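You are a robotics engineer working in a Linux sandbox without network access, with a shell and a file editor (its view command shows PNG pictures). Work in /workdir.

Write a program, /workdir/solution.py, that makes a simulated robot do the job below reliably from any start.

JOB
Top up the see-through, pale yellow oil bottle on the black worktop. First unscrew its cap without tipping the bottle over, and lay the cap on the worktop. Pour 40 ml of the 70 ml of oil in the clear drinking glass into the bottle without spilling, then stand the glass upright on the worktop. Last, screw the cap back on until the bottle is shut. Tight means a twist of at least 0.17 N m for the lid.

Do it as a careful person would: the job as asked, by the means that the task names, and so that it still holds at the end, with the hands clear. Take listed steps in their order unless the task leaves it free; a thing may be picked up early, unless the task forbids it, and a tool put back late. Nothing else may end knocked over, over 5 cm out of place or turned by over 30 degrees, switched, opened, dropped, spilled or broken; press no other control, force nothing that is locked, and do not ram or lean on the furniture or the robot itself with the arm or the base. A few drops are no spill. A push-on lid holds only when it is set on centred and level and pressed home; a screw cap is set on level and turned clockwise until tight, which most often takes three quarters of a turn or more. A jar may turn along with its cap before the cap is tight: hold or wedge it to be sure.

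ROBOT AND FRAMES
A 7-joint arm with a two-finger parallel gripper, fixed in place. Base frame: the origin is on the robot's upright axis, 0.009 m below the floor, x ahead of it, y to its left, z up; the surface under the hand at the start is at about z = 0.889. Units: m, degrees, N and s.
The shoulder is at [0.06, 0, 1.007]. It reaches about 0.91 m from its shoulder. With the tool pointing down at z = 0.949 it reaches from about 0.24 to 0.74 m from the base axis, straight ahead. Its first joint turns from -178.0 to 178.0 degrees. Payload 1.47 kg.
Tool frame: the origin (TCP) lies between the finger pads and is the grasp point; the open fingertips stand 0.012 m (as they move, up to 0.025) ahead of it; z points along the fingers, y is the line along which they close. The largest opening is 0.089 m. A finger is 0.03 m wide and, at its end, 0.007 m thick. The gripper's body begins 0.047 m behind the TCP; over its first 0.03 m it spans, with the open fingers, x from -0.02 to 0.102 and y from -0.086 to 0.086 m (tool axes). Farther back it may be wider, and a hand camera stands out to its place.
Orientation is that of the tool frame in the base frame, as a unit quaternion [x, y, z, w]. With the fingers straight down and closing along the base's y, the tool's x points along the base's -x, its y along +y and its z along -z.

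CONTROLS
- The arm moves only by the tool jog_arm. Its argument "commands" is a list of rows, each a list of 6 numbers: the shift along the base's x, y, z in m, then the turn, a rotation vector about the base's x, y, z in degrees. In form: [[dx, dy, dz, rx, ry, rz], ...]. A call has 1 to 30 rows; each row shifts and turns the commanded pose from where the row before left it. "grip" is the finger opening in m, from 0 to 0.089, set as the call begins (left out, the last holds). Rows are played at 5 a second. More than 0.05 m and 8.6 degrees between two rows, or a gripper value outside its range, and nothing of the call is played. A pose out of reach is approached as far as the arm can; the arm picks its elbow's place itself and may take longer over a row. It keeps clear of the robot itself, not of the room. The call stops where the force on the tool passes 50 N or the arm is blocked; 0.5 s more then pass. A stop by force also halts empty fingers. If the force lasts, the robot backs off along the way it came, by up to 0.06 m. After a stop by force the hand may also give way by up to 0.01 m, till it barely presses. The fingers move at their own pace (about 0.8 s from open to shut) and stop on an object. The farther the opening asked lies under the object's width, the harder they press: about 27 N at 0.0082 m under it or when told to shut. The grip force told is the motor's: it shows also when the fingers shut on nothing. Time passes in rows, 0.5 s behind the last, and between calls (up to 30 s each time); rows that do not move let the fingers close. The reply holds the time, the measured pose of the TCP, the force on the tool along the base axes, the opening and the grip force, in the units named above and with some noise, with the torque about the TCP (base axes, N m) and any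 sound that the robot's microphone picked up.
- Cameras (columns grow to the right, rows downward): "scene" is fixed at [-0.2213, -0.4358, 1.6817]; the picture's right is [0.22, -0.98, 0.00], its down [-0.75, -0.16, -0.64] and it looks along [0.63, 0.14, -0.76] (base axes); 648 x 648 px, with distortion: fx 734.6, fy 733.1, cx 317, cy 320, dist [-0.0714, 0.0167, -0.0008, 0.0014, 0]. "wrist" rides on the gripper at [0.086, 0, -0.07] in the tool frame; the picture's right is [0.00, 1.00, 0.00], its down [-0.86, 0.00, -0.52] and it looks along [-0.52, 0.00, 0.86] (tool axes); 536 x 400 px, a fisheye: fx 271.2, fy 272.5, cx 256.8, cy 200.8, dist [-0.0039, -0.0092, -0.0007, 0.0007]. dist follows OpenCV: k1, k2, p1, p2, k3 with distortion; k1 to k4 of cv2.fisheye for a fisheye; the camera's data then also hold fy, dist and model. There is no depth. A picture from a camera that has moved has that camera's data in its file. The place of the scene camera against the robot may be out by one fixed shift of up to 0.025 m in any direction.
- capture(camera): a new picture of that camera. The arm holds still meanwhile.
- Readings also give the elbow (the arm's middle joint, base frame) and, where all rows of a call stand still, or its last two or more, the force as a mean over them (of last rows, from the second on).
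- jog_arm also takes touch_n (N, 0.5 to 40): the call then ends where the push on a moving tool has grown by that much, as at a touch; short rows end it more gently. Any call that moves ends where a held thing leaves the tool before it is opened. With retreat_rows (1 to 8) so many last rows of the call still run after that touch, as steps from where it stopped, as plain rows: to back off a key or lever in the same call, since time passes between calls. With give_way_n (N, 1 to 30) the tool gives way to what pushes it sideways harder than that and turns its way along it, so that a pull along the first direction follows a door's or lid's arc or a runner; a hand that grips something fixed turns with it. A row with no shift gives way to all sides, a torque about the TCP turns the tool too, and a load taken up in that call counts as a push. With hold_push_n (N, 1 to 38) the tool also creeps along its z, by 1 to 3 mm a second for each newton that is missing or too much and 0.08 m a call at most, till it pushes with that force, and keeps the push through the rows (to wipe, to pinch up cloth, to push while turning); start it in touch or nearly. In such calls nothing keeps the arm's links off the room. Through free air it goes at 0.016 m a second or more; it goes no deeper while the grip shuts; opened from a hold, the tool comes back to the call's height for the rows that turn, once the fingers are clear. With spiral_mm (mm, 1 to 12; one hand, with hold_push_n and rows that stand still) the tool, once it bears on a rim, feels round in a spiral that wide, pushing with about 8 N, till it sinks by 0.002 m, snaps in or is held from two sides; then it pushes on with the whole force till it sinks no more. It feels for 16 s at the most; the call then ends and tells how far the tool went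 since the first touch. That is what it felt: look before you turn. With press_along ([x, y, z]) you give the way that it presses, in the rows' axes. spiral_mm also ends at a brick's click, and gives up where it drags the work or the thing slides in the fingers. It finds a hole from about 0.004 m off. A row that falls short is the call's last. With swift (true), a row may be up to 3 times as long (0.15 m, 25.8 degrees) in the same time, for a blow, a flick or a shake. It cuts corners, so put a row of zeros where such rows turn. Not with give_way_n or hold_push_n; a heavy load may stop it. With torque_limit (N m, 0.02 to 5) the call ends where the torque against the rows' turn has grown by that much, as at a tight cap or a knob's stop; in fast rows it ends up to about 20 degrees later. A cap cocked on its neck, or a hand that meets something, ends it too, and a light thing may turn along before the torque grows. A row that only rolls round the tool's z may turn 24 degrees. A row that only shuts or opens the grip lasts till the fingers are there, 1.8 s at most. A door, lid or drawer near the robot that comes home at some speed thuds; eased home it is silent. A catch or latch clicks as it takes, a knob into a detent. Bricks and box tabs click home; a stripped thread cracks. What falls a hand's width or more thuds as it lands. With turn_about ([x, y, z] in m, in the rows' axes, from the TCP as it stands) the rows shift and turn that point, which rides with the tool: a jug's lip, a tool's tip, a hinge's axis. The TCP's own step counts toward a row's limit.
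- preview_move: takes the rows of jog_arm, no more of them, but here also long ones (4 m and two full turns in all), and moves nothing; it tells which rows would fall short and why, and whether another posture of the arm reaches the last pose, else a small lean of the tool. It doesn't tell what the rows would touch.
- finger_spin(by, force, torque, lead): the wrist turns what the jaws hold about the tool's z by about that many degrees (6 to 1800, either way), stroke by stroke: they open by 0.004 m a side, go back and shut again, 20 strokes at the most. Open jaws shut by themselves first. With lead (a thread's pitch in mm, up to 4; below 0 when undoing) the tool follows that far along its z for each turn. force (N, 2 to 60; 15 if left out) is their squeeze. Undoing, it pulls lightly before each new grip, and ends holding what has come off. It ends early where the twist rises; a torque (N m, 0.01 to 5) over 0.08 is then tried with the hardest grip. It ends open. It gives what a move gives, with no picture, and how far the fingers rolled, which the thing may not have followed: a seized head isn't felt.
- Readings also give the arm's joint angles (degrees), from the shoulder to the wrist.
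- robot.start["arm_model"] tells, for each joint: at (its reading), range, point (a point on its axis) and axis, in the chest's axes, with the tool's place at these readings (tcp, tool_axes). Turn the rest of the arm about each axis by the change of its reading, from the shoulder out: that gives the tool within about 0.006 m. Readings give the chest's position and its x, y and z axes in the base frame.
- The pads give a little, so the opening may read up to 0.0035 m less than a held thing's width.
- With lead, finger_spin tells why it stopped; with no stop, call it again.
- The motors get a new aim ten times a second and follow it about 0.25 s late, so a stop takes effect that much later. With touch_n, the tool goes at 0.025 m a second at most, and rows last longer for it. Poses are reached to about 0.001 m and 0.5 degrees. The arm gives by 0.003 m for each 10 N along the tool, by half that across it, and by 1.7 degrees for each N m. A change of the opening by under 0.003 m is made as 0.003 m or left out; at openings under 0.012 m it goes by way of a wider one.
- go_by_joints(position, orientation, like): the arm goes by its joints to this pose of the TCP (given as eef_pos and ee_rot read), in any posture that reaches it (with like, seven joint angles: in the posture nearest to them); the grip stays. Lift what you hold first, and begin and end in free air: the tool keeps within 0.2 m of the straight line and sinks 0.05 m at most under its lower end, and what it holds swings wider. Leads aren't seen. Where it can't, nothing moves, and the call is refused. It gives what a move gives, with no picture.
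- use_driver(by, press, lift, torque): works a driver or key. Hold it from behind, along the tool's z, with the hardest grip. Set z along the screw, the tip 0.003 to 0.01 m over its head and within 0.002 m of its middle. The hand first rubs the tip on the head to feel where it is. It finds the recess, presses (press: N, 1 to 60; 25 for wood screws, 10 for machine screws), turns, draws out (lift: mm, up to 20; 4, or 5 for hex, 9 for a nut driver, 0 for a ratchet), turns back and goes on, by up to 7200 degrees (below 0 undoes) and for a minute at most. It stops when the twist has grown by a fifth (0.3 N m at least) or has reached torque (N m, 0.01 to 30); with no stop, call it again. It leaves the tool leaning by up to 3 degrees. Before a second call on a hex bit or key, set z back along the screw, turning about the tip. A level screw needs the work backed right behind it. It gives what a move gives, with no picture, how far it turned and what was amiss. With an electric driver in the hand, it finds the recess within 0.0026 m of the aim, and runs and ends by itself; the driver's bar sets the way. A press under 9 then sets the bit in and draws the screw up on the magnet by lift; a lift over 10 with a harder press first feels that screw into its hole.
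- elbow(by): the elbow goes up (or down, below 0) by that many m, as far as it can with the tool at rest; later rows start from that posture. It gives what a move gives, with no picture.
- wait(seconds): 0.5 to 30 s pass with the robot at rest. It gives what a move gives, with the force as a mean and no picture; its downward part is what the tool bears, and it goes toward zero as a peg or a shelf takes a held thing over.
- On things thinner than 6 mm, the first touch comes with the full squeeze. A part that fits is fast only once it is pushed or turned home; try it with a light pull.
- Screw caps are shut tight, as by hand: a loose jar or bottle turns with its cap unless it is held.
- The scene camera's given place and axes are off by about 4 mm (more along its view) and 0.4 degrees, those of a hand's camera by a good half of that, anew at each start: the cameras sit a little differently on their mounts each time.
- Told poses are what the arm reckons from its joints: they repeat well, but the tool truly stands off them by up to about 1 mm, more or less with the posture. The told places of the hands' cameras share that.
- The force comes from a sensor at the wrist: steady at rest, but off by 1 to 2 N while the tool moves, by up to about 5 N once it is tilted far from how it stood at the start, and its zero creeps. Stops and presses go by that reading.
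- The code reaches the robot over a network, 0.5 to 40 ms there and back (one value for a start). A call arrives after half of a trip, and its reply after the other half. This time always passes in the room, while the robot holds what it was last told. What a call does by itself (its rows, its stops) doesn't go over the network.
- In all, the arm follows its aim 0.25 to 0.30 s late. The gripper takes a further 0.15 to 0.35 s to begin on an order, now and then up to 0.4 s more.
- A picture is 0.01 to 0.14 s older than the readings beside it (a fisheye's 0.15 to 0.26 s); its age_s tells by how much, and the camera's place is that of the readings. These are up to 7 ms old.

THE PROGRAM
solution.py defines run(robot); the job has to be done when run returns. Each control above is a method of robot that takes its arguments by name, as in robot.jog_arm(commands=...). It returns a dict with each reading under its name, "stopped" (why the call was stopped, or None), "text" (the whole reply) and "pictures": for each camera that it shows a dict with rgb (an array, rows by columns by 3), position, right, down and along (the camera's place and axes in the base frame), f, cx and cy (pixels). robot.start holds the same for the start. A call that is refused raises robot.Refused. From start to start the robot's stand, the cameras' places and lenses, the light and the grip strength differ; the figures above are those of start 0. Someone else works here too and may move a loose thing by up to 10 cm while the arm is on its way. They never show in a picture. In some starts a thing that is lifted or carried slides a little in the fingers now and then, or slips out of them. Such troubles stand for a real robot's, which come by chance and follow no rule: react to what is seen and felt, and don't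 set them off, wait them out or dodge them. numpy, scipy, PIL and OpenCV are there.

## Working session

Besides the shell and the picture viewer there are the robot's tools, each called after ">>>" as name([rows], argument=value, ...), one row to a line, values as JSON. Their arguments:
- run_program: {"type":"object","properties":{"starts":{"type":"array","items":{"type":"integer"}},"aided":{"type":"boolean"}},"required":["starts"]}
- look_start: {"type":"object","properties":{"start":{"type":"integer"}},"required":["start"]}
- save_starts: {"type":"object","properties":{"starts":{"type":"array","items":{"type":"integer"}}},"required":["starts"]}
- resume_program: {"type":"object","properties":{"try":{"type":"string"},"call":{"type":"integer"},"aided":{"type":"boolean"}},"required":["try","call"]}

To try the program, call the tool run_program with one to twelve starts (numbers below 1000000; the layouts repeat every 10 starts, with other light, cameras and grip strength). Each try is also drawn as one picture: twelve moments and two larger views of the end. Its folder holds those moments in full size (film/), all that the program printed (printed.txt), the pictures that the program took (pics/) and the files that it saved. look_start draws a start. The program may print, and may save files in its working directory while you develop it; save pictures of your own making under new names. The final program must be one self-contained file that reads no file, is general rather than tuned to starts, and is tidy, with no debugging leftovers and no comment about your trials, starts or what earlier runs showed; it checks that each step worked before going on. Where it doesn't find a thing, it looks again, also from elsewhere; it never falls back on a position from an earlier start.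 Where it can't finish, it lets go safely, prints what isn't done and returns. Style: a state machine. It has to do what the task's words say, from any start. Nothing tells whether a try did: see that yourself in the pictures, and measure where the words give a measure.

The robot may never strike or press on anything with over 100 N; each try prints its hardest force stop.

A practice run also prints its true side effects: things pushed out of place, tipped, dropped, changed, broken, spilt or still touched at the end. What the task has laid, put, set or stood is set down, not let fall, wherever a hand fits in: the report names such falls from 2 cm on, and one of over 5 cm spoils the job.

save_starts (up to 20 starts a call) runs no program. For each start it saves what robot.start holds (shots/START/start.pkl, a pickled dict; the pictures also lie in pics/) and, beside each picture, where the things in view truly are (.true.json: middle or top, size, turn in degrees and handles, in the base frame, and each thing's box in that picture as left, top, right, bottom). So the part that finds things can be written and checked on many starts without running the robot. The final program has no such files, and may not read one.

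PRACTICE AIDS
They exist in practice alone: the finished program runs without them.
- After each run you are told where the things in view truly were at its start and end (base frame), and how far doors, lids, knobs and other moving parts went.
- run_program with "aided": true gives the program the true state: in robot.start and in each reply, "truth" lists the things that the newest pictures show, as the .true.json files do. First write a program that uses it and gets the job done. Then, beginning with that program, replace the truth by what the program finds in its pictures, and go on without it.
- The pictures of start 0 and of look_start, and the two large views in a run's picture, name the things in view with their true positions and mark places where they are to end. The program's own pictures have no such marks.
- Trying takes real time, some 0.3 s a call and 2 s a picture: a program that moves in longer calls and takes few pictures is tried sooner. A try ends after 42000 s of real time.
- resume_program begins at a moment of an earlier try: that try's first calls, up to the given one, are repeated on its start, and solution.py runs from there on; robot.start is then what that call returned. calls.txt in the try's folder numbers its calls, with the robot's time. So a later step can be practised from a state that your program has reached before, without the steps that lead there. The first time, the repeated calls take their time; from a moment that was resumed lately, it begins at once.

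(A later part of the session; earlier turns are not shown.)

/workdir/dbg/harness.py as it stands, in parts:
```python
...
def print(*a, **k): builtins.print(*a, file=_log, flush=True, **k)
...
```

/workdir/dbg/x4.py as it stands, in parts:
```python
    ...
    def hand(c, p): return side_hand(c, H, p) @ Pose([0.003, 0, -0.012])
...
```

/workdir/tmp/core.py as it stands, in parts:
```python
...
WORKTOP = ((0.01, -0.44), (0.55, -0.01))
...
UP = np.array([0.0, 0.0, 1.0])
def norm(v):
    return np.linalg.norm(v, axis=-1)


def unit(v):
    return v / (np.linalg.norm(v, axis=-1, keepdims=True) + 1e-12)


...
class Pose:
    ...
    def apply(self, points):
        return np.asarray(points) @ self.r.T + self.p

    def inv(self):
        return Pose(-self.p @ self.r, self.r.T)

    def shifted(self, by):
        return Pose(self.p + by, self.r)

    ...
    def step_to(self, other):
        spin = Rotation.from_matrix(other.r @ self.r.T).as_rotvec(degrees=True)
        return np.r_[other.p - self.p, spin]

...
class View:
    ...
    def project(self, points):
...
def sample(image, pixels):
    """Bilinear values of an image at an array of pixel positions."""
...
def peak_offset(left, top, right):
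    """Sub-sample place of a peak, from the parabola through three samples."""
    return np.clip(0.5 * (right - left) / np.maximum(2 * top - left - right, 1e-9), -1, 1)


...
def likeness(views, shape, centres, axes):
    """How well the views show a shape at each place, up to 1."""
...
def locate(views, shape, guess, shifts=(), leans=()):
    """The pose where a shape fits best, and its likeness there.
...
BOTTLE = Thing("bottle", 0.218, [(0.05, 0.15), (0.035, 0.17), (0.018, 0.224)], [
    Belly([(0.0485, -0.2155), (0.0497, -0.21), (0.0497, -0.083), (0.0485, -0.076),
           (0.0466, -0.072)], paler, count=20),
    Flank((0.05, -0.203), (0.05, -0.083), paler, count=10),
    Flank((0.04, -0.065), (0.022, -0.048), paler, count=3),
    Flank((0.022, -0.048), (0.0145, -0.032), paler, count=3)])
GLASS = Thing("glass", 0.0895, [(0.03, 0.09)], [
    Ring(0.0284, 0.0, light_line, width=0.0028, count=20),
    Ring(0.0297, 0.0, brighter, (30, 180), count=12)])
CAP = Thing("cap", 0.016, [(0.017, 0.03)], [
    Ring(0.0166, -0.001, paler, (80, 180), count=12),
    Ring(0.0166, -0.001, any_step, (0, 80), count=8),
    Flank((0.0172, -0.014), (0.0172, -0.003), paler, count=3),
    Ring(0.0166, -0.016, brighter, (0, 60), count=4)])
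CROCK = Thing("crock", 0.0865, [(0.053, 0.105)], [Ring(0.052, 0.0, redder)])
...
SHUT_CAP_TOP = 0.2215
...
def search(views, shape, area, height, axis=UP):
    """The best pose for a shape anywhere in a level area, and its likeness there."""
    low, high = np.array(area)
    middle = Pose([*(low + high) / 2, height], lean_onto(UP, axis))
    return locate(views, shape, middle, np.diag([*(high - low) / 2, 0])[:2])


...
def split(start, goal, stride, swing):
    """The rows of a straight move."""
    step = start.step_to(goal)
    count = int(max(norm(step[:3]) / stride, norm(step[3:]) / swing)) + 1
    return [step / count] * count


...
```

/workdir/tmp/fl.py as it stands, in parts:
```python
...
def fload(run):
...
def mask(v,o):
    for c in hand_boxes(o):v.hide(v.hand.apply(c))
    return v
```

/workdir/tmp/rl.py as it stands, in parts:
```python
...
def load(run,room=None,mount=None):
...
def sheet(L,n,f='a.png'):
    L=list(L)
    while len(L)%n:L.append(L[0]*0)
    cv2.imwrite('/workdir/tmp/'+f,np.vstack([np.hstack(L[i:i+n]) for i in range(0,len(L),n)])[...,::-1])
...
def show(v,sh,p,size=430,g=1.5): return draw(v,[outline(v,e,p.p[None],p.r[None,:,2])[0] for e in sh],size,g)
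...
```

>>> run_program(starts=[132,133,134,135,136,137,138,139,140,141,142,143])

```text
start 132: the program ran to its end; ended at 519 s after 295 calls; force stops 0; side effects: none; picture: runs/029_start132/film.png
truly, at the start (base frame, m): olive oil bottle middle [0.287, 0.586, 0.985], turned 46.0 degrees; table glass middle [0.339, 0.315, 0.921], turned 46.0 degrees; end worktop top [0.381, 0.362, 0.876], turned -44.0 degrees; souvenir magnet middle [-0.109, 0.462, 1.272], turned -44.0 degrees; calendar magnet middle [-0.114, 0.467, 1.178], turned -44.0 degrees; palm magnet middle [-0.187, 0.536, 1.322], turned -44.0 degrees; round magnet middle [-0.187, 0.534, 1.179], turned -44.0 degrees; wooden lid middle [0.148, 0.469, 0.965], turned 46.0 degrees; lid middle [0.287, 0.586, 1.089], turned 46.0 degrees; salt crock middle [0.148, 0.469, 0.913], turned 46.0 degrees; flower magnet middle [-0.276, 0.621, 1.314], turned -44.0 degrees; freezer door middle [-0.256, 0.643, 1.383], turned to 0.0 degrees (shut 0.0, open 110.0)
truly, at the end (base frame, m): olive oil bottle middle [0.287, 0.586, 0.985], turned 46.0 degrees; table glass middle [0.339, 0.315, 0.921], turned 46.0 degrees; end worktop top [0.381, 0.362, 0.876], turned -44.0 degrees; lid middle [0.287, 0.586, 1.089], turned 46.0 degrees; wooden lid middle [0.148, 0.469, 0.965], turned 46.0 degrees; salt crock middle [0.148, 0.469, 0.913], turned 46.0 degrees; kitchen top drawer middle [0.322, 0.43, 0.764], slid to 0.0 (shut 0.0, open 0.405)
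truly, parts that move: freezer door turns from 0 (shut) to 110 (open) degrees: 0 at the start, 0 to 0 on the way, 0 at the end; kitchen top drawer slides from 0 (shut) to 405 (open) mm: 0 at the start, 0 to 0 on the way, 0 at the end
survey: the cap is not to be seen
recover: the cap is not to be seen
recover: the cap is not to be seen
recover: the cap is not to be seen
recover: the cap is not to be seen
recover: the cap is not to be seen
recover: the cap is not to be seen
recover: the cap is not to be seen
recover: the cap is not to be seen
recover: the cap is not to be seen
recover: the cap is not to be seen
recover: the cap is not to be seen
recover: the cap is not to be seen
recover: the cap is not to be seen
recover: the cap is not to be seen
recover: the cap is not to be seen
recover: the cap is not to be seen
Not done: 0 ml are poured instead of 40 ml.

start 133: the program ran to its end; ended at 674 s after 469 calls; force stops 0; side effects: none; picture: runs/029_start133/film.png
truly, at the start (base frame, m): olive oil bottle middle [0.641, -0.301, 0.996], turned -42.0 degrees; table glass middle [0.372, -0.363, 0.932], turned -42.0 degrees; end worktop top [0.42, -0.403, 0.887], turned -132.0 degrees
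truly, at the end (base frame, m): olive oil bottle middle [0.644, -0.298, 0.996], turned -46.0 degrees; table glass middle [0.375, -0.357, 0.932], turned -41.0 degrees; end worktop top [0.42, -0.403, 0.887], turned -132.0 degrees; lid middle [0.644, -0.298, 1.1], turned 38.0 degrees; wooden lid middle [0.519, -0.166, 0.976], turned -42.0 degrees; salt crock middle [0.519, -0.166, 0.924], turned -42.0 degrees; kitchen top drawer middle [0.486, -0.342, 0.776], slid to 0.0 (shut 0.0, open 0.405)
truly, parts that move: kitchen top drawer slides from 0 (shut) to 405 (open) mm: 0 at the start, 0 to 0 on the way, 0 at the end; kitchen upper drawer slides from 0 (shut) to 405 (open) mm: 0 at the start, 0 to 0 on the way, 0 at the end; kitchen lower drawer slides from 0 (shut) to 405 (open) mm: 0 at the start, 0 to 0 on the way, 0 at the end
42 ml of the 70 ml in the glass are poured.
The bottle is shut with a twist of 0.29 N m.

start 134: the program ran to its end; ended at 679 s after 472 calls; force stops 0; side effects: none; picture: runs/029_start134/film.png
truly, at the start (base frame, m): olive oil bottle middle [0.393, 0.501, 0.986], turned 39.0 degrees; table glass middle [0.408, 0.225, 0.922], turned 39.0 degrees; end worktop top [0.456, 0.266, 0.877], turned -51.0 degrees; souvenir magnet middle [-0.016, 0.432, 1.273], turned -51.0 degrees; calendar magnet middle [-0.02, 0.438, 1.18], turned -51.0 degrees; village magnet middle [-0.031, 0.451, 1.434], turned -51.0 degrees; round magnet middle [-0.078, 0.506, 1.24], turned -51.0 degrees; palm magnet middle [-0.083, 0.516, 1.324], turned -51.0 degrees; round magnet middle [-0.084, 0.513, 1.181], turned -51.0 degrees; round magnet middle [-0.117, 0.555, 1.231], turned -51.0 degrees; wooden lid middle [0.24, 0.404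, 0.966], turned 39.0 degrees; lid middle [0.393, 0.501, 1.09], turned 39.0 degrees; salt crock middle [0.24, 0.404, 0.915], turned 39.0 degrees; flower magnet middle [-0.16, 0.612, 1.316], turned -51.0 degrees; freezer door middle [-0.137, 0.631, 1.384], turned to 0.0 degrees (shut 0.0, open 110.0); flower magnet middle [-0.162, 0.615, 1.226], turned -51.0 degrees
truly, at the end (base frame, m): olive oil bottle middle [0.398, 0.506, 0.986], turned 24.0 degrees; table glass middle [0.409, 0.223, 0.922], turned 39.0 degrees; end worktop top [0.456, 0.266, 0.877], turned -51.0 degrees; lid middle [0.398, 0.506, 1.09], turned 105.0 degrees; wooden lid middle [0.24, 0.404, 0.966], turned 39.0 degrees; salt crock middle [0.24, 0.404, 0.915], turned 39.0 degrees; kitchen top drawer middle [0.407, 0.342, 0.766], slid to 0.0 (shut 0.0, open 0.405)
truly, parts that move: freezer door turns from 0 (shut) to 110 (open) degrees: 0 at the start, 0 to 0 on the way, 0 at the end; kitchen top drawer slides from 0 (shut) to 405 (open) mm: 0 at the start, 0 to 0 on the way, 0 at the end; kitchen upper drawer slides from 0 (shut) to 405 (open) mm: 0 at the start, 0 to 0 on the way, 0 at the end; kitchen lower drawer slides from 0 (shut) to 405 (open) mm: 0 at the start, 0 to 0 on the way, 0 at the end
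40 ml of the 70 ml in the glass are poured.
The bottle is shut with a twist of 0.33 N m.

start 135: the program ran to its end; ended at 679 s after 487 calls; force stops 0; side effects: none; picture: runs/029_start135/film.png
truly, at the start (base frame, m): olive oil bottle middle [0.249, 0.594, 0.982], turned 51.0 degrees; table glass middle [0.324, 0.328, 0.918], turned 51.0 degrees; end worktop top [0.362, 0.378, 0.873], turned -39.0 degrees; souvenir magnet middle [-0.135, 0.437, 1.269], turned -39.0 degrees; calendar magnet middle [-0.141, 0.441, 1.175], turned -39.0 degrees; round magnet middle [-0.219, 0.501, 1.176], turned -39.0 degrees; wooden lid middle [0.12, 0.466, 0.962], turned 51.0 degrees; lid middle [0.249, 0.594, 1.086], turned 51.0 degrees; salt crock middle [0.12, 0.466, 0.91], turned 51.0 degrees; freezer door middle [-0.296, 0.605, 1.38], turned to 0.0 degrees (shut 0.0, open 110.0)
truly, at the end (base frame, m): olive oil bottle middle [0.25, 0.598, 0.982], turned 38.0 degrees; table glass middle [0.319, 0.324, 0.918], turned 53.0 degrees; end worktop top [0.362, 0.378, 0.873], turned -39.0 degrees; lid middle [0.25, 0.598, 1.086], turned 113.0 degrees; wooden lid middle [0.12, 0.466, 0.962], turned 51.0 degrees; salt crock middle [0.12, 0.466, 0.91], turned 51.0 degrees; kitchen top drawer middle [0.297, 0.442, 0.761], slid to 0.0 (shut 0.0, open 0.405)
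truly, parts that move: freezer door turns from 0 (shut) to 110 (open) degrees: 0 at the start, 0 to 0 on the way, 0 at the end; kitchen top drawer slides from 0 (shut) to 405 (open) mm: 0 at the start, 0 to 0 on the way, 0 at the end; kitchen upper drawer slides from 0 (shut) to 405 (open) mm: 0 at the start, 0 to 0 on the way, 0 at the end; kitchen lower drawer slides from 0 (shut) to 405 (open) mm: 0 at the start, 0 to 0 on the way, 0 at the end
40 ml of the 71 ml in the glass are poured.
The bottle is shut with a twist of 0.26 N m.

start 136: the program ran to its end; ended at 673 s after 482 calls; force stops 0; side effects: none; picture: runs/029_start136/film.png
truly, at the start (base frame, m): olive oil bottle middle [0.659, 0.231, 0.98], turned 3.0 degrees; table glass middle [0.512, -0.003, 0.916], turned 3.0 degrees; end worktop top [0.575, 0.003, 0.871], turned -87.0 degrees; souvenir magnet middle [0.286, 0.411, 1.267], turned -87.0 degrees; village magnet middle [0.284, 0.436, 1.428], turned -87.0 degrees; calendar magnet middle [0.285, 0.418, 1.174], turned -87.0 degrees; palm magnet middle [0.28, 0.518, 1.318], turned -87.0 degrees; round magnet middle [0.278, 0.508, 1.234], turned -87.0 degrees; round magnet middle [0.278, 0.517, 1.175], turned -87.0 degrees; round magnet middle [0.275, 0.57, 1.225], turned -87.0 degrees; flower magnet middle [0.272, 0.642, 1.31], turned -87.0 degrees; freezer door middle [0.303, 0.644, 1.378], turned to 0.0 degrees (shut 0.0, open 110.0); flower magnet middle [0.272, 0.645, 1.22], turned -87.0 degrees; flower magnet middle [0.272, 0.642, 1.161], turned -87.0 degrees
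truly, at the end (base frame, m): olive oil bottle middle [0.657, 0.235, 0.98], turned -12.0 degrees; table glass middle [0.51, -0.002, 0.916], turned 4.0 degrees; end worktop top [0.575, 0.003, 0.871], turned -87.0 degrees; lid middle [0.657, 0.235, 1.084], turned 67.0 degrees; wooden lid middle [0.478, 0.241, 0.96], turned 3.0 degrees; salt crock middle [0.478, 0.241, 0.909], turned 3.0 degrees; kitchen top drawer middle [0.579, 0.093, 0.76], slid to 0.0 (shut 0.0, open 0.405)
truly, parts that move: freezer door turns from 0 (shut) to 110 (open) degrees: 0 at the start, 0 to 0 on the way, 0 at the end; kitchen top drawer slides from 0 (shut) to 405 (open) mm: 0 at the start, 0 to 0 on the way, 0 at the end; kitchen upper drawer slides from 0 (shut) to 405 (open) mm: 0 at the start, 0 to 0 on the way, 0 at the end; kitchen lower drawer slides from 0 (shut) to 405 (open) mm: 0 at the start, 0 to 0 on the way, 0 at the end
42 ml of the 70 ml in the glass are poured.
The bottle is shut with a twist of 0.31 N m.

start 137: the program ran to its end; ended at 668 s after 478 calls; force stops 0; side effects: none; picture: runs/029_start137/film.png
truly, at the start (base frame, m): olive oil bottle middle [0.345, 0.545, 0.98], turned 44.0 degrees; table glass middle [0.387, 0.272, 0.916], turned 44.0 degrees; end worktop top [0.431, 0.317, 0.871], turned -46.0 degrees
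truly, at the end (base frame, m): olive oil bottle middle [0.348, 0.549, 0.98], turned 32.0 degrees; table glass middle [0.383, 0.271, 0.916], turned 46.0 degrees; end worktop top [0.431, 0.317, 0.871], turned -46.0 degrees; lid middle [0.348, 0.549, 1.085], turned 114.0 degrees; wooden lid middle [0.202, 0.434, 0.96], turned 44.0 degrees; salt crock middle [0.202, 0.434, 0.909], turned 44.0 degrees; kitchen top drawer middle [0.374, 0.388, 0.76], slid to 0.0 (shut 0.0, open 0.405)
truly, parts that move: kitchen top drawer slides from 0 (shut) to 405 (open) mm: 0 at the start, 0 to 0 on the way, 0 at the end; kitchen upper drawer slides from 0 (shut) to 405 (open) mm: 0 at the start, 0 to 0 on the way, 0 at the end; kitchen lower drawer slides from 0 (shut) to 405 (open) mm: 0 at the start, 0 to 0 on the way, 0 at the end
39 ml of the 70 ml in the glass are poured.
The bottle is shut with a twist of 0.29 N m.

start 138: the program ran to its end; ended at 688 s after 483 calls; force stops 0; side effects: none; picture: runs/029_start138/film.png
truly, at the start (base frame, m): olive oil bottle middle [0.253, 0.545, 0.985], turned 50.0 degrees; table glass middle [0.323, 0.278, 0.921], turned 50.0 degrees; end worktop top [0.362, 0.327, 0.876], turned -40.0 degrees; souvenir magnet middle [-0.133, 0.396, 1.272], turned -40.0 degrees; calendar magnet middle [-0.139, 0.4, 1.178], turned -40.0 degrees; palm magnet middle [-0.216, 0.465, 1.323], turned -40.0 degrees; round magnet middle [-0.216, 0.462, 1.179], turned -40.0 degrees; wooden lid middle [0.123, 0.419, 0.965], turned 50.0 degrees; lid middle [0.253, 0.545, 1.089], turned 50.0 degrees; salt crock middle [0.123, 0.419, 0.913], turned 50.0 degrees; flower magnet middle [-0.311, 0.544, 1.314], turned -40.0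 degrees; freezer door middle [-0.292, 0.567, 1.383], turned to 0.0 degrees (shut 0.0, open 110.0)
truly, at the end (base frame, m): olive oil bottle middle [0.253, 0.547, 0.985], turned 43.0 degrees; table glass middle [0.318, 0.281, 0.921], turned 51.0 degrees; end worktop top [0.362, 0.327, 0.876], turned -40.0 degrees; lid middle [0.253, 0.547, 1.089], turned 129.0 degrees; wooden lid middle [0.123, 0.419, 0.965], turned 50.0 degrees; salt crock middle [0.123, 0.419, 0.913], turned 50.0 degrees; kitchen top drawer middle [0.299, 0.392, 0.765], slid to 0.0 (shut 0.0, open 0.405)
truly, parts that move: freezer door turns from 0 (shut) to 110 (open) degrees: 0 at the start, 0 to 0 on the way, 0 at the end; kitchen top drawer slides from 0 (shut) to 405 (open) mm: 0 at the start, 0 to 0 on the way, 0 at the end; kitchen upper drawer slides from 0 (shut) to 405 (open) mm: 0 at the start, 0 to 0 on the way, 0 at the end; kitchen lower drawer slides from 0 (shut) to 405 (open) mm: 0 at the start, 0 to 0 on the way, 0 at the end
40 ml of the 70 ml in the glass are poured.
The bottle is shut with a twist of 0.28 N m.

start 139: the program ran to its end; ended at 693 s after 480 calls; force stops 0; side effects: none; picture: runs/029_start139/film.png
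truly, at the start (base frame, m): olive oil bottle middle [0.328, 0.542, 0.982], turned 46.0 degrees; table glass middle [0.38, 0.271, 0.918], turned 46.0 degrees; end worktop top [0.422, 0.318, 0.873], turned -44.0 degrees; lid middle [0.328, 0.542, 1.086], turned 46.0 degrees
truly, at the end (base frame, m): olive oil bottle middle [0.333, 0.548, 0.982], turned 37.0 degrees; table glass middle [0.38, 0.275, 0.918], turned 48.0 degrees; end worktop top [0.422, 0.318, 0.873], turned -44.0 degrees; lid middle [0.333, 0.548, 1.086], turned 124.0 degrees; wooden lid middle [0.189, 0.426, 0.962], turned 46.0 degrees; salt crock middle [0.189, 0.426, 0.91], turned 46.0 degrees; kitchen top drawer middle [0.363, 0.387, 0.761], slid to 0.0 (shut 0.0, open 0.405)
truly, parts that move: kitchen top drawer slides from 0 (shut) to 405 (open) mm: 0 at the start, 0 to 0 on the way, 0 at the end; kitchen upper drawer slides from 0 (shut) to 405 (open) mm: 0 at the start, 0 to 0 on the way, 0 at the end; kitchen lower drawer slides from 0 (shut) to 405 (open) mm: 0 at the start, 0 to 0 on the way, 0 at the end
41 ml of the 70 ml in the glass are poured.
The bottle is shut with a twist of 0.32 N m.

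start 140: the program ran to its end; ended at 698 s after 489 calls; force stops 0; side effects: none; picture: runs/029_start140/film.png
truly, at the start (base frame, m): olive oil bottle middle [0.681, 0.088, 0.981], turned -6.0 degrees; table glass middle [0.497, -0.118, 0.917], turned -6.0 degrees; end worktop top [0.56, -0.123, 0.872], turned -96.0 degrees; souvenir magnet middle [0.343, 0.327, 1.269], turned -96.0 degrees; calendar magnet middle [0.344, 0.335, 1.175], turned -96.0 degrees; village magnet middle [0.345, 0.352, 1.43], turned -96.0 degrees; wooden lid middle [0.504, 0.127, 0.961], turned -6.0 degrees; round magnet middle [0.351, 0.424, 1.235], turned -96.0 degrees; palm magnet middle [0.354, 0.434, 1.319], turned -96.0 degrees; lid middle [0.681, 0.088, 1.086], turned -6.0 degrees; round magnet middle [0.352, 0.433, 1.176], turned -96.0 degrees
truly, at the end (base frame, m): olive oil bottle middle [0.687, 0.087, 0.981], turned -22.0 degrees; table glass middle [0.495, -0.117, 0.917], turned -5.0 degrees; end worktop top [0.56, -0.123, 0.872], turned -96.0 degrees; lid middle [0.687, 0.087, 1.086], turned 59.0 degrees; wooden lid middle [0.504, 0.127, 0.961], turned -6.0 degrees; salt crock middle [0.504, 0.127, 0.91], turned -6.0 degrees; kitchen top drawer middle [0.579, -0.035, 0.761], slid to 0.0 (shut 0.0, open 0.405)
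truly, parts that move: kitchen top drawer slides from 0 (shut) to 405 (open) mm: 0 at the start, 0 to 0 on the way, 0 at the end; kitchen upper drawer slides from 0 (shut) to 405 (open) mm: 0 at the start, 0 to 0 on the way, 0 at the end; kitchen lower drawer slides from 0 (shut) to 405 (open) mm: 0 at the start, 0 to 0 on the way, 0 at the end
40 ml of the 70 ml in the glass are poured.
The bottle is shut with a twist of 0.33 N m.

start 141: the program ran to its end; ended at 684 s after 482 calls; force stops 0; side effects: none; picture: runs/029_start141/film.png
truly, at the start (base frame, m): olive oil bottle middle [0.627, 0.128, 0.989], turned -3.0 degrees; table glass middle [0.455, -0.088, 0.925], turned -3.0 degrees; end worktop top [0.518, -0.09, 0.88], turned -93.0 degrees; souvenir magnet middle [0.275, 0.348, 1.277], turned -93.0 degrees; calendar magnet middle [0.275, 0.355, 1.183], turned -93.0 degrees; round magnet middle [0.278, 0.445, 1.243], turned -93.0 degrees; round magnet middle [0.278, 0.454, 1.184], turned -93.0 degrees; lid middle [0.627, 0.128, 1.094], turned -3.0 degrees; wooden lid middle [0.448, 0.157, 0.969], turned -3.0 degrees; salt crock middle [0.448, 0.157, 0.918], turned -3.0 degrees; freezer door middle [0.317, 0.577, 1.387], turned to 0.0 degrees (shut 0.0, open 110.0)
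truly, at the end (base frame, m): olive oil bottle middle [0.629, 0.13, 0.989], turned -13.0 degrees; table glass middle [0.454, -0.086, 0.925], turned -2.0 degrees; end worktop top [0.518, -0.09, 0.88], turned -93.0 degrees; lid middle [0.629, 0.13, 1.094], turned 73.0 degrees; wooden lid middle [0.448, 0.157, 0.969], turned -3.0 degrees; salt crock middle [0.448, 0.157, 0.918], turned -3.0 degrees
truly, parts that move: freezer door turns from 0 (shut) to 110 (open) degrees: 0 at the start, 0 to 0 on the way, 0 at the end
41 ml of the 70 ml in the glass are poured.
The bottle is shut with a twist of 0.23 N m.

start 142: the program ran to its end; ended at 658 s after 470 calls; force stops 0; side effects: none; picture: runs/029_start142/film.png
truly, at the start (base frame, m): olive oil bottle middle [0.286, 0.586, 0.99], turned 46.0 degrees; table glass middle [0.339, 0.315, 0.926], turned 46.0 degrees; end worktop top [0.381, 0.362, 0.881], turned -44.0 degrees
truly, at the end (base frame, m): olive oil bottle middle [0.285, 0.591, 0.99], turned 37.0 degrees; table glass middle [0.338, 0.313, 0.926], turned 48.0 degrees; end worktop top [0.381, 0.362, 0.881], turned -44.0 degrees; lid middle [0.285, 0.591, 1.094], turned 112.0 degrees; wooden lid middle [0.148, 0.469, 0.97], turned 46.0 degrees; salt crock middle [0.148, 0.469, 0.918], turned 46.0 degrees; kitchen top drawer middle [0.322, 0.43, 0.769], slid to 0.0 (shut 0.0, open 0.405)
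truly, parts that move: kitchen top drawer slides from 0 (shut) to 405 (open) mm: 0 at the start, 0 to 0 on the way, 0 at the end; kitchen upper drawer slides from 0 (shut) to 405 (open) mm: 0 at the start, 0 to 0 on the way, 0 at the end; kitchen lower drawer slides from 0 (shut) to 405 (open) mm: 0 at the start, 0 to 0 on the way, 0 at the end
41 ml of the 70 ml in the glass are poured.
The bottle is shut with a twist of 0.29 N m.

start 143: the program ran to its end; ended at 688 s after 476 calls; force stops 0; side effects: none; picture: runs/029_start143/film.png
truly, at the start (base frame, m): olive oil bottle middle [0.641, -0.301, 0.994], turned -42.0 degrees; table glass middle [0.372, -0.363, 0.93], turned -42.0 degrees; end worktop top [0.42, -0.403, 0.885], turned -132.0 degrees; souvenir magnet middle [0.504, 0.09, 1.282], turned -132.0 degrees; calendar magnet middle [0.509, 0.096, 1.188], turned -132.0 degrees; round magnet middle [0.567, 0.164, 1.248], turned -132.0 degrees; round magnet middle [0.573, 0.171, 1.189], turned -132.0 degrees; round magnet middle [0.608, 0.21, 1.239], turned -132.0 degrees; flower magnet middle [0.66, 0.265, 1.234], turned -132.0 degrees; freezer door middle [0.68, 0.243, 1.392], turned to 0.0 degrees (shut 0.0, open 110.0); flower magnet middle [0.658, 0.263, 1.176], turned -132.0 degrees
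truly, at the end (base frame, m): olive oil bottle middle [0.643, -0.296, 0.994], turned -53.0 degrees; table glass middle [0.369, -0.362, 0.93], turned -41.0 degrees; end worktop top [0.42, -0.403, 0.885], turned -132.0 degrees; lid middle [0.643, -0.296, 1.099], turned 33.0 degrees; wooden lid middle [0.519, -0.166, 0.974], turned -42.0 degrees; salt crock middle [0.519, -0.166, 0.923], turned -42.0 degrees; kitchen top drawer middle [0.486, -0.342, 0.774], slid to 0.0 (shut 0.0, open 0.405)
truly, parts that move: freezer door turns from 0 (shut) to 110 (open) degrees: 0 at the start, 0 to 0 on the way, 0 at the end; kitchen top drawer slides from 0 (shut) to 405 (open) mm: 0 at the start, 0 to 0 on the way, 0 at the end; kitchen upper drawer slides from 0 (shut) to 405 (open) mm: 0 at the start, 0 to 0 on the way, 0 at the end; kitchen lower drawer slides from 0 (shut) to 405 (open) mm: 0 at the start, 0 to 0 on the way, 0 at the end
42 ml of the 71 ml in the glass are poured.
The bottle is shut with a twist of 0.32 N m.
```

```bash
cd /workdir; cd tmp && cat > g5.py <<'P'
from fl import *
V,room,mount=fload('029_start132');print(mount.p,room.p)
N=sorted(V);S=[mask(V[n],.089) for n in N[2:7]];print(N[:12])
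for t in (BOTTLE,GLASS,CROCK):
    p,s=search(S,t.shape,WORKTOP,t.height);print(t.name,p.p,s)
    if t is BOTTLE:b=p.p
print('true',room.inv().apply([.287,.586,1.089+.008]))
p,s=locate(S,CAP.shape,Pose([*b[:2],SHUT_CAP_TOP]),.006*np.eye(3));print('cap',p.p,s)
for v in S:print(v.n,[round(float(likeness([v],[e],p.p[None],UP[None])[0]),2) for e in CAP.shape])
a=np.hstack([cv2.resize(v.rgb.astype('uint8'),(360,269)) for v in S]);b=np.hstack([show(v,CAP.shape,p,360,1.2) for v in S])
cv2.imwrite('a.png',np.vstack([a,b])[...,::-1])
P
python3 g5.py
```

```text
[ 0.001   0.0043 -0.0019] [-0.0003  0.4208  0.8777]
[2, 6, 9, 12, 15, 18, 21, 26, 29, 32, 35, 38]
bottle [ 0.3131 -0.095   0.218 ] 0.6584358461441532
glass [ 0.1584 -0.3194  0.0895] 0.715651024044968
crock [ 0.1363 -0.0809  0.0865] 0.6087942526374065
true [ 0.3184 -0.0919  0.2193]
cap [ 0.3158 -0.0913  0.2166] 0.5813317475495515
9 [0.0, 0.0, 0.0, 0.0]
12 [0.67, 0.47, 0.66, 0.6]
15 [0.58, 0.42, 0.57, 0.6]
18 [0.61, 0.43, 0.66, 0.56]
21 [0.74, 0.57, 0.66, 0.44]
```

View /workdir/tmp/a.png

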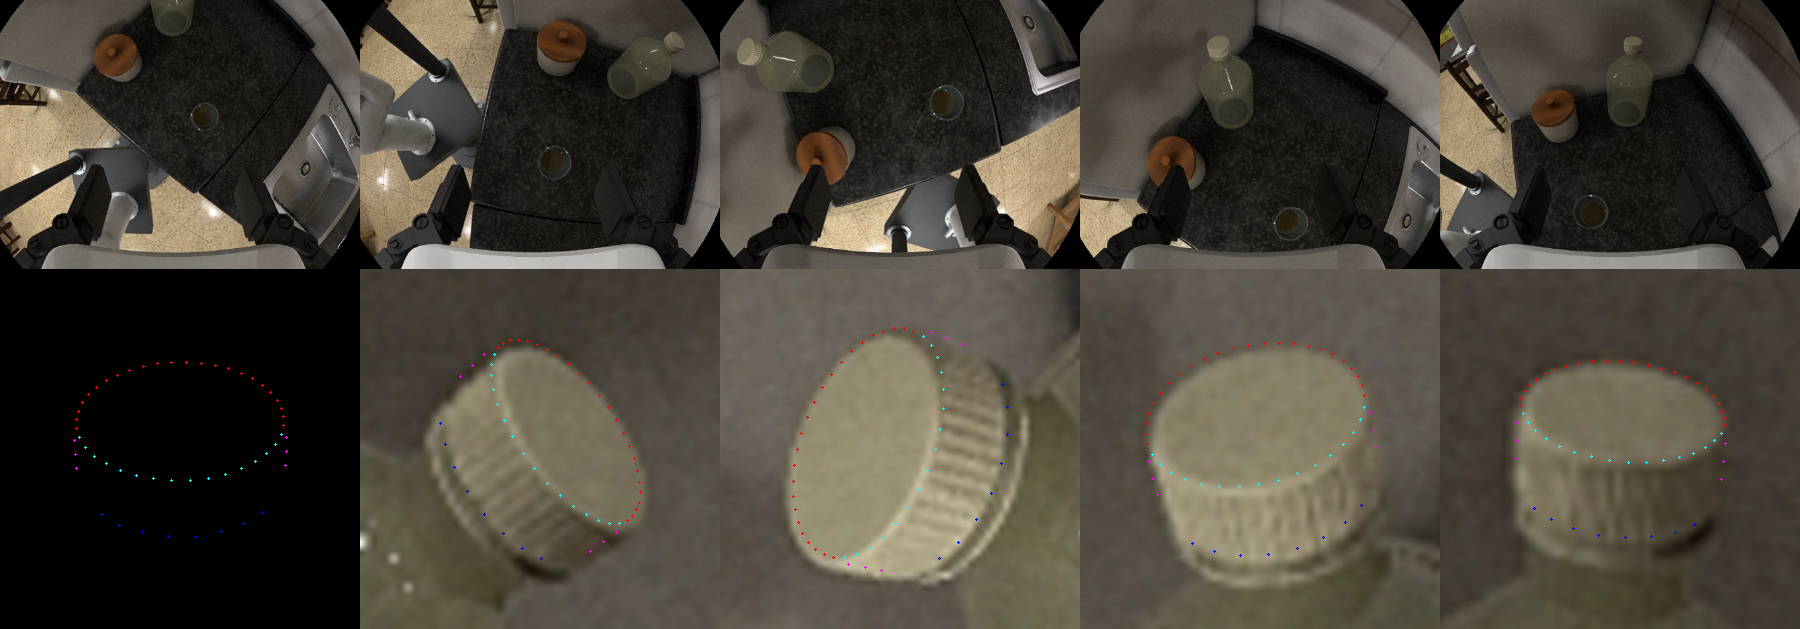

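>>> save_starts(starts=[100,101,102,103,104,105,106,107,108,109,110,111,112,113,114,115,116,117,118,119])

```text
shots/100: start.pkl, pics/000_scene.true.json, pics/000_wrist.true.json
shots/101: start.pkl, pics/000_scene.true.json, pics/000_wrist.true.json
shots/102: start.pkl, pics/000_scene.true.json, pics/000_wrist.true.json
shots/103: start.pkl, pics/000_scene.true.json, pics/000_wrist.true.json
shots/104: start.pkl, pics/000_scene.true.json, pics/000_wrist.true.json
shots/105: start.pkl, pics/000_scene.true.json, pics/000_wrist.true.json
shots/106: start.pkl, pics/000_scene.true.json, pics/000_wrist.true.json
shots/107: start.pkl, pics/000_scene.true.json, pics/000_wrist.true.json
shots/108: start.pkl, pics/000_scene.true.json, pics/000_wrist.true.json
shots/109: start.pkl, pics/000_scene.true.json, pics/000_wrist.true.json
shots/110: start.pkl, pics/000_scene.true.json, pics/000_wrist.true.json
shots/111: start.pkl, pics/000_scene.true.json, pics/000_wrist.true.json
shots/112: start.pkl, pics/000_scene.true.json, pics/000_wrist.true.json
shots/113: start.pkl, pics/000_scene.true.json, pics/000_wrist.true.json
shots/114: start.pkl, pics/000_scene.true.json, pics/000_wrist.true.json
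shots/115: start.pkl, pics/000_scene.true.json, pics/000_wrist.true.json
shots/116: start.pkl, pics/000_scene.true.json, pics/000_wrist.true.json
shots/117: start.pkl, pics/000_scene.true.json, pics/000_wrist.true.json
shots/118: start.pkl, pics/000_scene.true.json, pics/000_wrist.true.json
shots/119: start.pkl, pics/000_scene.true.json, pics/000_wrist.true.json
```

>>> save_starts(starts=[120,121,122,123,124,125,126,127,128,129,130,131,132,133,134,135,136,137,138,139])

```text
shots/120: start.pkl, pics/000_scene.true.json, pics/000_wrist.true.json
shots/121: start.pkl, pics/000_scene.true.json, pics/000_wrist.true.json
shots/122: start.pkl, pics/000_scene.true.json, pics/000_wrist.true.json
shots/123: start.pkl, pics/000_scene.true.json, pics/000_wrist.true.json
shots/124: start.pkl, pics/000_scene.true.json, pics/000_wrist.true.json
shots/125: start.pkl, pics/000_scene.true.json, pics/000_wrist.true.json
shots/126: start.pkl, pics/000_scene.true.json, pics/000_wrist.true.json
shots/127: start.pkl, pics/000_scene.true.json, pics/000_wrist.true.json
shots/128: start.pkl, pics/000_scene.true.json, pics/000_wrist.true.json
shots/129: start.pkl, pics/000_scene.true.json, pics/000_wrist.true.json
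shots/130: start.pkl, pics/000_scene.true.json, pics/000_wrist.true.json
shots/131: start.pkl, pics/000_scene.true.json, pics/000_wrist.true.json
shots/132: start.pkl, pics/000_scene.true.json, pics/000_wrist.true.json
shots/133: start.pkl, pics/000_scene.true.json, pics/000_wrist.true.json
shots/134: start.pkl, pics/000_scene.true.json, pics/000_wrist.true.json
shots/135: start.pkl, pics/000_scene.true.json, pics/000_wrist.true.json
shots/136: start.pkl, pics/000_scene.true.json, pics/000_wrist.true.json
shots/137: start.pkl, pics/000_scene.true.json, pics/000_wrist.true.json
shots/138: start.pkl, pics/000_scene.true.json, pics/000_wrist.true.json
shots/139: start.pkl, pics/000_scene.true.json, pics/000_wrist.true.json
```

>>> save_starts(starts=[140,141,142,143])

```text
shots/140: start.pkl, pics/000_scene.true.json, pics/000_wrist.true.json
shots/141: start.pkl, pics/000_scene.true.json, pics/000_wrist.true.json
shots/142: start.pkl, pics/000_scene.true.json, pics/000_wrist.true.json
shots/143: start.pkl, pics/000_scene.true.json, pics/000_wrist.true.json
```

```bash
cd /workdir && cp -r src src_v029; python3 -c "
import json;print([t for t in json.load(open('shots/0/pics/000_scene.true.json'))['things'] if t['name'] in ('lid','table glass','olive oil bottle')])"
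```

```text
[{'name': 'olive oil bottle', 'centre': [0.543, -0.42, 0.998], 'size': [0.099, 0.099, 0.218], 'yaw': -51.0, 'tilt': 0, 'foot_top_z': [0.889, 1.107], 'box': [384, 180, 465, 312]}, {'name': 'table glass', 'centre': [0.268, -0.436, 0.934], 'size': [0.06, 0.057, 0.09], 'yaw': -51.0, 'tilt': 0, 'foot_top_z': [0.889, 0.979], 'box': [383, 389, 435, 467]}, {'name': 'lid', 'centre': [0.543, -0.42, 1.102], 'size': [0.034, 0.034, 0.016], 'yaw': -51.0, 'tilt': 0, 'foot_top_z': [1.094, 1.11], 'box': [420, 161, 449, 187]}]
```

```bash
cd /workdir/tmp && cat > ds.py <<'P'
# dataset: survey + first close-up views with truth, starts 100..143
from fl import *
import json
def runs():
    R={}
    for p in ('023','026','027','029'):
        for d in sorted(glob.glob(f'/workdir/runs/{p}*')):R.setdefault(int(d.split('start')[1]),d.split('/')[-1])
    return R
def truth(i):
    T={}
    for c in ('scene','wrist'):
        for t in json.load(open(f'/workdir/shots/{i}/pics/000_{c}.true.json'))['things']:T[t['name']]=t
    return T
def data(i):
    V,room,mount=fload(runs()[i]);N=sorted(V);T=truth(i)
    k=1
    while V[N[k]].hand.p[2]>.265 and k<7:k+=1
    S=[mask(V[n],.089) for n in N[1:k]]
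    C=[mask(V[n],.089) for n in N[k:k+3] if V[n].hand.p[2]<.265]
    G=[mask(V[n],.089) for n in N if V[n].gauge][:1]
    return S,C,G,T,room,mount
P
cat > g6.py <<'P'
from ds import *
L=[];E=[]
for i in runs():
    S,C,G,T,room,mount=data(i);z=T['table glass']['foot_top_z'][0];b=room.inv().apply([*T['olive oil bottle']['centre'][:2],z+.2215]);g=room.inv().apply([*T['table glass']['centre'][:2],z+.0895])
    e=[1000*(room.p[2]-z)]
    for W,t,p in ((S,CAP,b),(C[1:],CAP,b),(G,GLASS,g)): e+=list(1000*(locate(W,t.shape,Pose(p),.005*np.eye(3))[0].p-p)) if W else [np.nan]*3
    E.append(np.r_[e,1000*mount.p,Pose().step_to(mount)[3:]])
    if i in(121,126,132,129):L+=[S[2].rgb[200:].astype('uint8'),S[3].rgb[200:].astype('uint8'),np.mean([v.rgb[200:] for v in S],0).astype('uint8')]
E=np.array(E);np.set_printoptions(precision=2);print('roomz | survey cap | close cap | glass | mount');print(np.nanmean(E,0));print(np.nanstd(E,0));print(np.nanmax(abs(E),0));sheet(L,3)
print({(float(v.focal[0]),*v.middle.tolist()) for i in (100,111,122,133) for v in data(i)[0][:1]})
P
OMP_NUM_THREADS=1 timeout 570 python3 g6.py
```

```text
roomz | survey cap | close cap | glass | mount
[ 0.37 -1.15 -0.97  1.62  0.09 -0.25 -0.01  0.3  -0.76  0.45  0.09  1.45 -0.02 -0.09  0.04  0.02]
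[0.59 1.19 0.96 0.92 0.65 0.69 0.87 0.64 0.52 0.69 1.17 1.55 2.88 0.15 0.14 0.16]
[1.74 4.53 3.   3.05 1.35 2.5  2.31 1.35 1.94 1.84 2.71 5.25 8.23 0.42 0.38 0.44]
{(271.2, 256.8, 200.8)}
```

View /workdir/tmp/a.png

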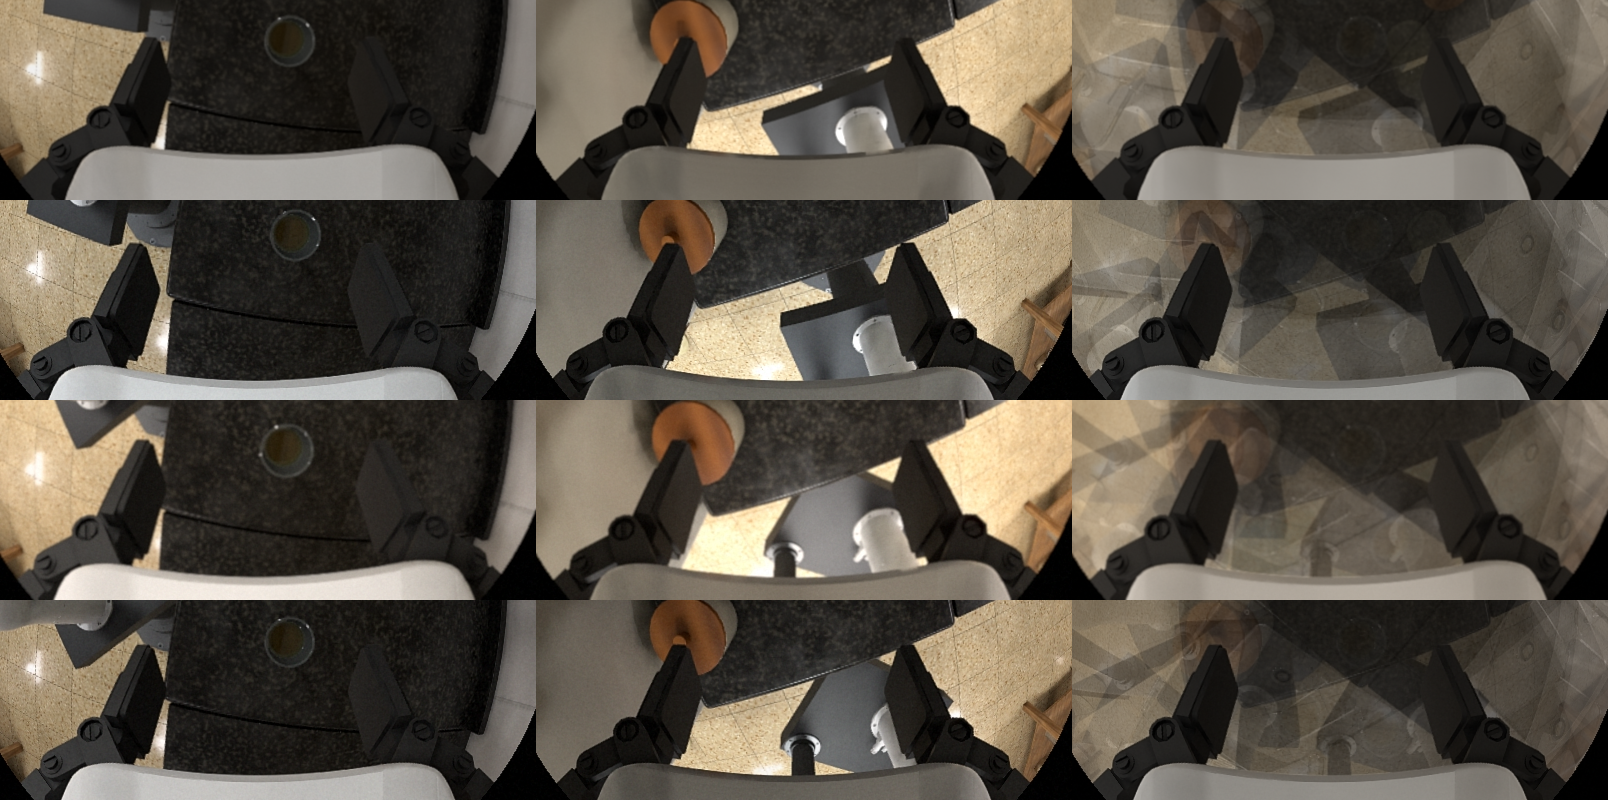

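```bash
cd /workdir/tmp && cat > g7.py <<'P'
from ds import *
# edge pixels of the white body, per start
D={}
for i in runs():
    S,C,G,T,room,mount=data(i);g=np.min([v.shade.mean(2) for v in S],0);P=[]
    for c in range(110,430,8):
        d=np.diff(g[325:397,c]);k=d[1:-1].argmax()+1;P.append((c,325+k+.5+peak_offset(*d[k-1:k+2]),d[k]))
    top=int(min(p[1] for p in P))
    for r in range(top+4,395,3):
        for a,b,s in((25,125,1),(405,505,-1)):
            d=s*np.diff(g[r,a:b]);k=d[1:-1].argmax()+1;P.append((a+k+.5+peak_offset(*d[k-1:k+2]),r,d[k]))
    v=S[0];cam=(room@v.hand).inv()@v.told;D[i]=(np.array(P),cam,mount)
v.rgb=v.shade=v.free=None
pickle.dump((D,v),open('body.pkl','wb'));print(min(P[:,2].min() for P,_,_ in D.values()))
P
cat > g8.py <<'P'
from ds import *
D,v=pickle.load(open('body.pkl','rb'))
def model(q,n=40):
    x,z,w,r,b=q;a=np.radians(np.linspace(0,90,n))
    y=np.r_[np.linspace(0,w-r,n)[:-1],w-r+r*np.sin(a),np.full(n-1,w)];zz=np.r_[np.full(n-1,z),z-r+r*np.cos(a),np.linspace(z-r,z-.03,n)[1:]]
    h=np.c_[x-b*(y/w)**2,y,zz];return np.r_[(h*(1,-1,1))[:0:-1],h]
def res(M,P,pose):
    v.pose=pose;u=v.project(M);t=unit(np.gradient(u,axis=0));k=norm(P[:,None,:2]-u).argmin(1);d=P[:,:2]-u[k];return d[:,0]*t[k,1]-d[:,1]*t[k,0]
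for free in (0,1):
    f=lambda q:np.concatenate([res(model(q*(1,1,1,1,free)),P,c@m) for P,c,m in D.values()])
    q=least_squares(f,[.025,-.047,.052,.01,0],loss='soft_l1',x_scale=.001,diff_step=None).x*(1,1,1,1,free);print(q*1000,np.median(abs(f(q))))
    M=model(q);E=[];R=[]
    for i,(P,c,m) in D.items():
        s=least_squares(lambda x:res(M,P,c@m.shifted(x)),np.zeros(3),loss='soft_l1',x_scale=.001);E.append(s.x*1000);R.append(np.median(abs(s.fun)))
        if i in(121,125,126,129,132):print(i,E[-1])
    print(np.mean(E,0),np.std(E,0),np.mean(R));print(s.fun.round(1))
P
python3 g7.py && python3 g8.py
```

```text
0.05990743637084961
[ 17.8365 -44.5823  52.9452  -9.8852   0.    ] 2.358831331892944
121 [0.0569 1.2105 1.05  ]
125 [-1.0061 -0.053  -0.5195]
126 [-0.3431  1.6398  0.7324]
129 [-0.6902 -0.0612 -0.1322]
132 [-1.5217 -2.6049 -0.5284]
[-0.4259  0.1196  0.0431] [0.4401 0.7387 0.7311] 1.603584227232159
[ -3.2  -2.5  -1.   -0.3  -0.3  -0.2   0.1   0.3   0.3   0.4   0.5   0.6   0.5   0.5   1.    1.    1.3   0.5   0.6   0.6  51.8  50.    0.4  -0.3   0.5  43.8   0.6   0.5   0.8   0.8   0.1   0.1  -0.3  -0.6  -0.2  -0.7
  -2.   -3.1  -4.9  -7.5  -1.9 -15.   -0.5   0.5 -14.7  -0.9  -4.2   0.3  19.6   2.9   1.6   0.8  -0.4  -1.3   0.7   0.7  -2.   -1.9 -13.2  -4.5 -23.6  -7.   14.9  -9.6  14.1 -12.3  -7.9  -6.7  -5.  -40.1  -3.1  45.7
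  -1.2  42.5  -0.6  -1.   -0.1  -0.3   0.2   0.1   0.4   0.6   0.6   0.8]
[ 20.4634 -44.6361  61.7595 -27.6679  13.9387] 2.4113530672592947
121 [-0.2589  1.0559  1.6219]
125 [-0.8115  0.2328 -0.0146]
126 [-0.0033  1.7802  1.511 ]
129 [-1.2457  0.2528  0.354 ]
132 [-1.6068 -2.7102 -0.4532]
[-0.4353  0.0962  0.0447] [0.539  0.812  1.2021] 2.219207280219268
[  1.9   1.6   2.3   2.2   1.5   0.9   0.6   0.3  -0.2  -0.5  -0.8  -1.   -1.4  -1.6  -1.4  -1.5  -1.3  -2.2  -2.2  -2.1  49.2  47.4  -2.1  -2.6  -1.7  42.   -1.   -0.8  -0.1   0.3   0.2   0.7   0.9   1.2   2.4   2.7
   2.3   2.1   1.4  -0.1   0.5 -13.    2.    2.2 -13.5   1.2  -5.6   0.9  24.5   3.5   2.8   2.9   0.8   0.8  -1.3  -1.1  -3.1  -3.   -0.3  -5.    1.9   2.9  -2.    0.   -5.   -2.9  -6.6  -4.5  -3.7  -9.1  -1.7 -12.2
   0.1 -15.3   0.7   1.2   1.3   1.9   1.6   2.3   1.8   2.9   2.    3. ]
```

```bash
cd /workdir/tmp && cat > g7.py <<'P'
from ds import *
# rectify the body's face onto the plane x=X0 of the tool, average over starts
IM={}
for i in runs():
    S,C,G,T,room,mount=data(i);v=S[0];IM[i]=(np.mean([v.shade.mean(2) for v in S],0),(room@v.hand).inv()@v.told,mount)
v.rgb=v.shade=v.free=None
pickle.dump((IM,v),open('body.pkl','wb'))
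P
cat > g8.py <<'P'
from ds import *
IM,v=pickle.load(open('body.pkl','rb'))
y,z=np.meshgrid(np.arange(-.06,.06,.0001),np.arange(-.038,-.064,-.0001));L=[]
for X in (.018,.025,.03,.035):
    A_=[]
    for g,c,m in IM.values(): v.pose=c@m;A_.append(sample(g,v.project(np.dstack([y*0+X,y,z]))))
    im=np.dstack([np.clip(1.4*np.exp(np.mean(A_,0)),0,255).astype('uint8')]*3);im[20::50,::4]=(255,0,0);im[::4,::100]=(255,0,0);L.append(im);print(X,np.var(np.array(A_)-np.mean(A_,(1,2),keepdims=True),0).mean())
sheet(L,1)
P
python3 g7.py && python3 g8.py
```

```text
0.018 0.017885545
0.025 0.027153376
0.03 0.04044783
0.035 0.056637853
```

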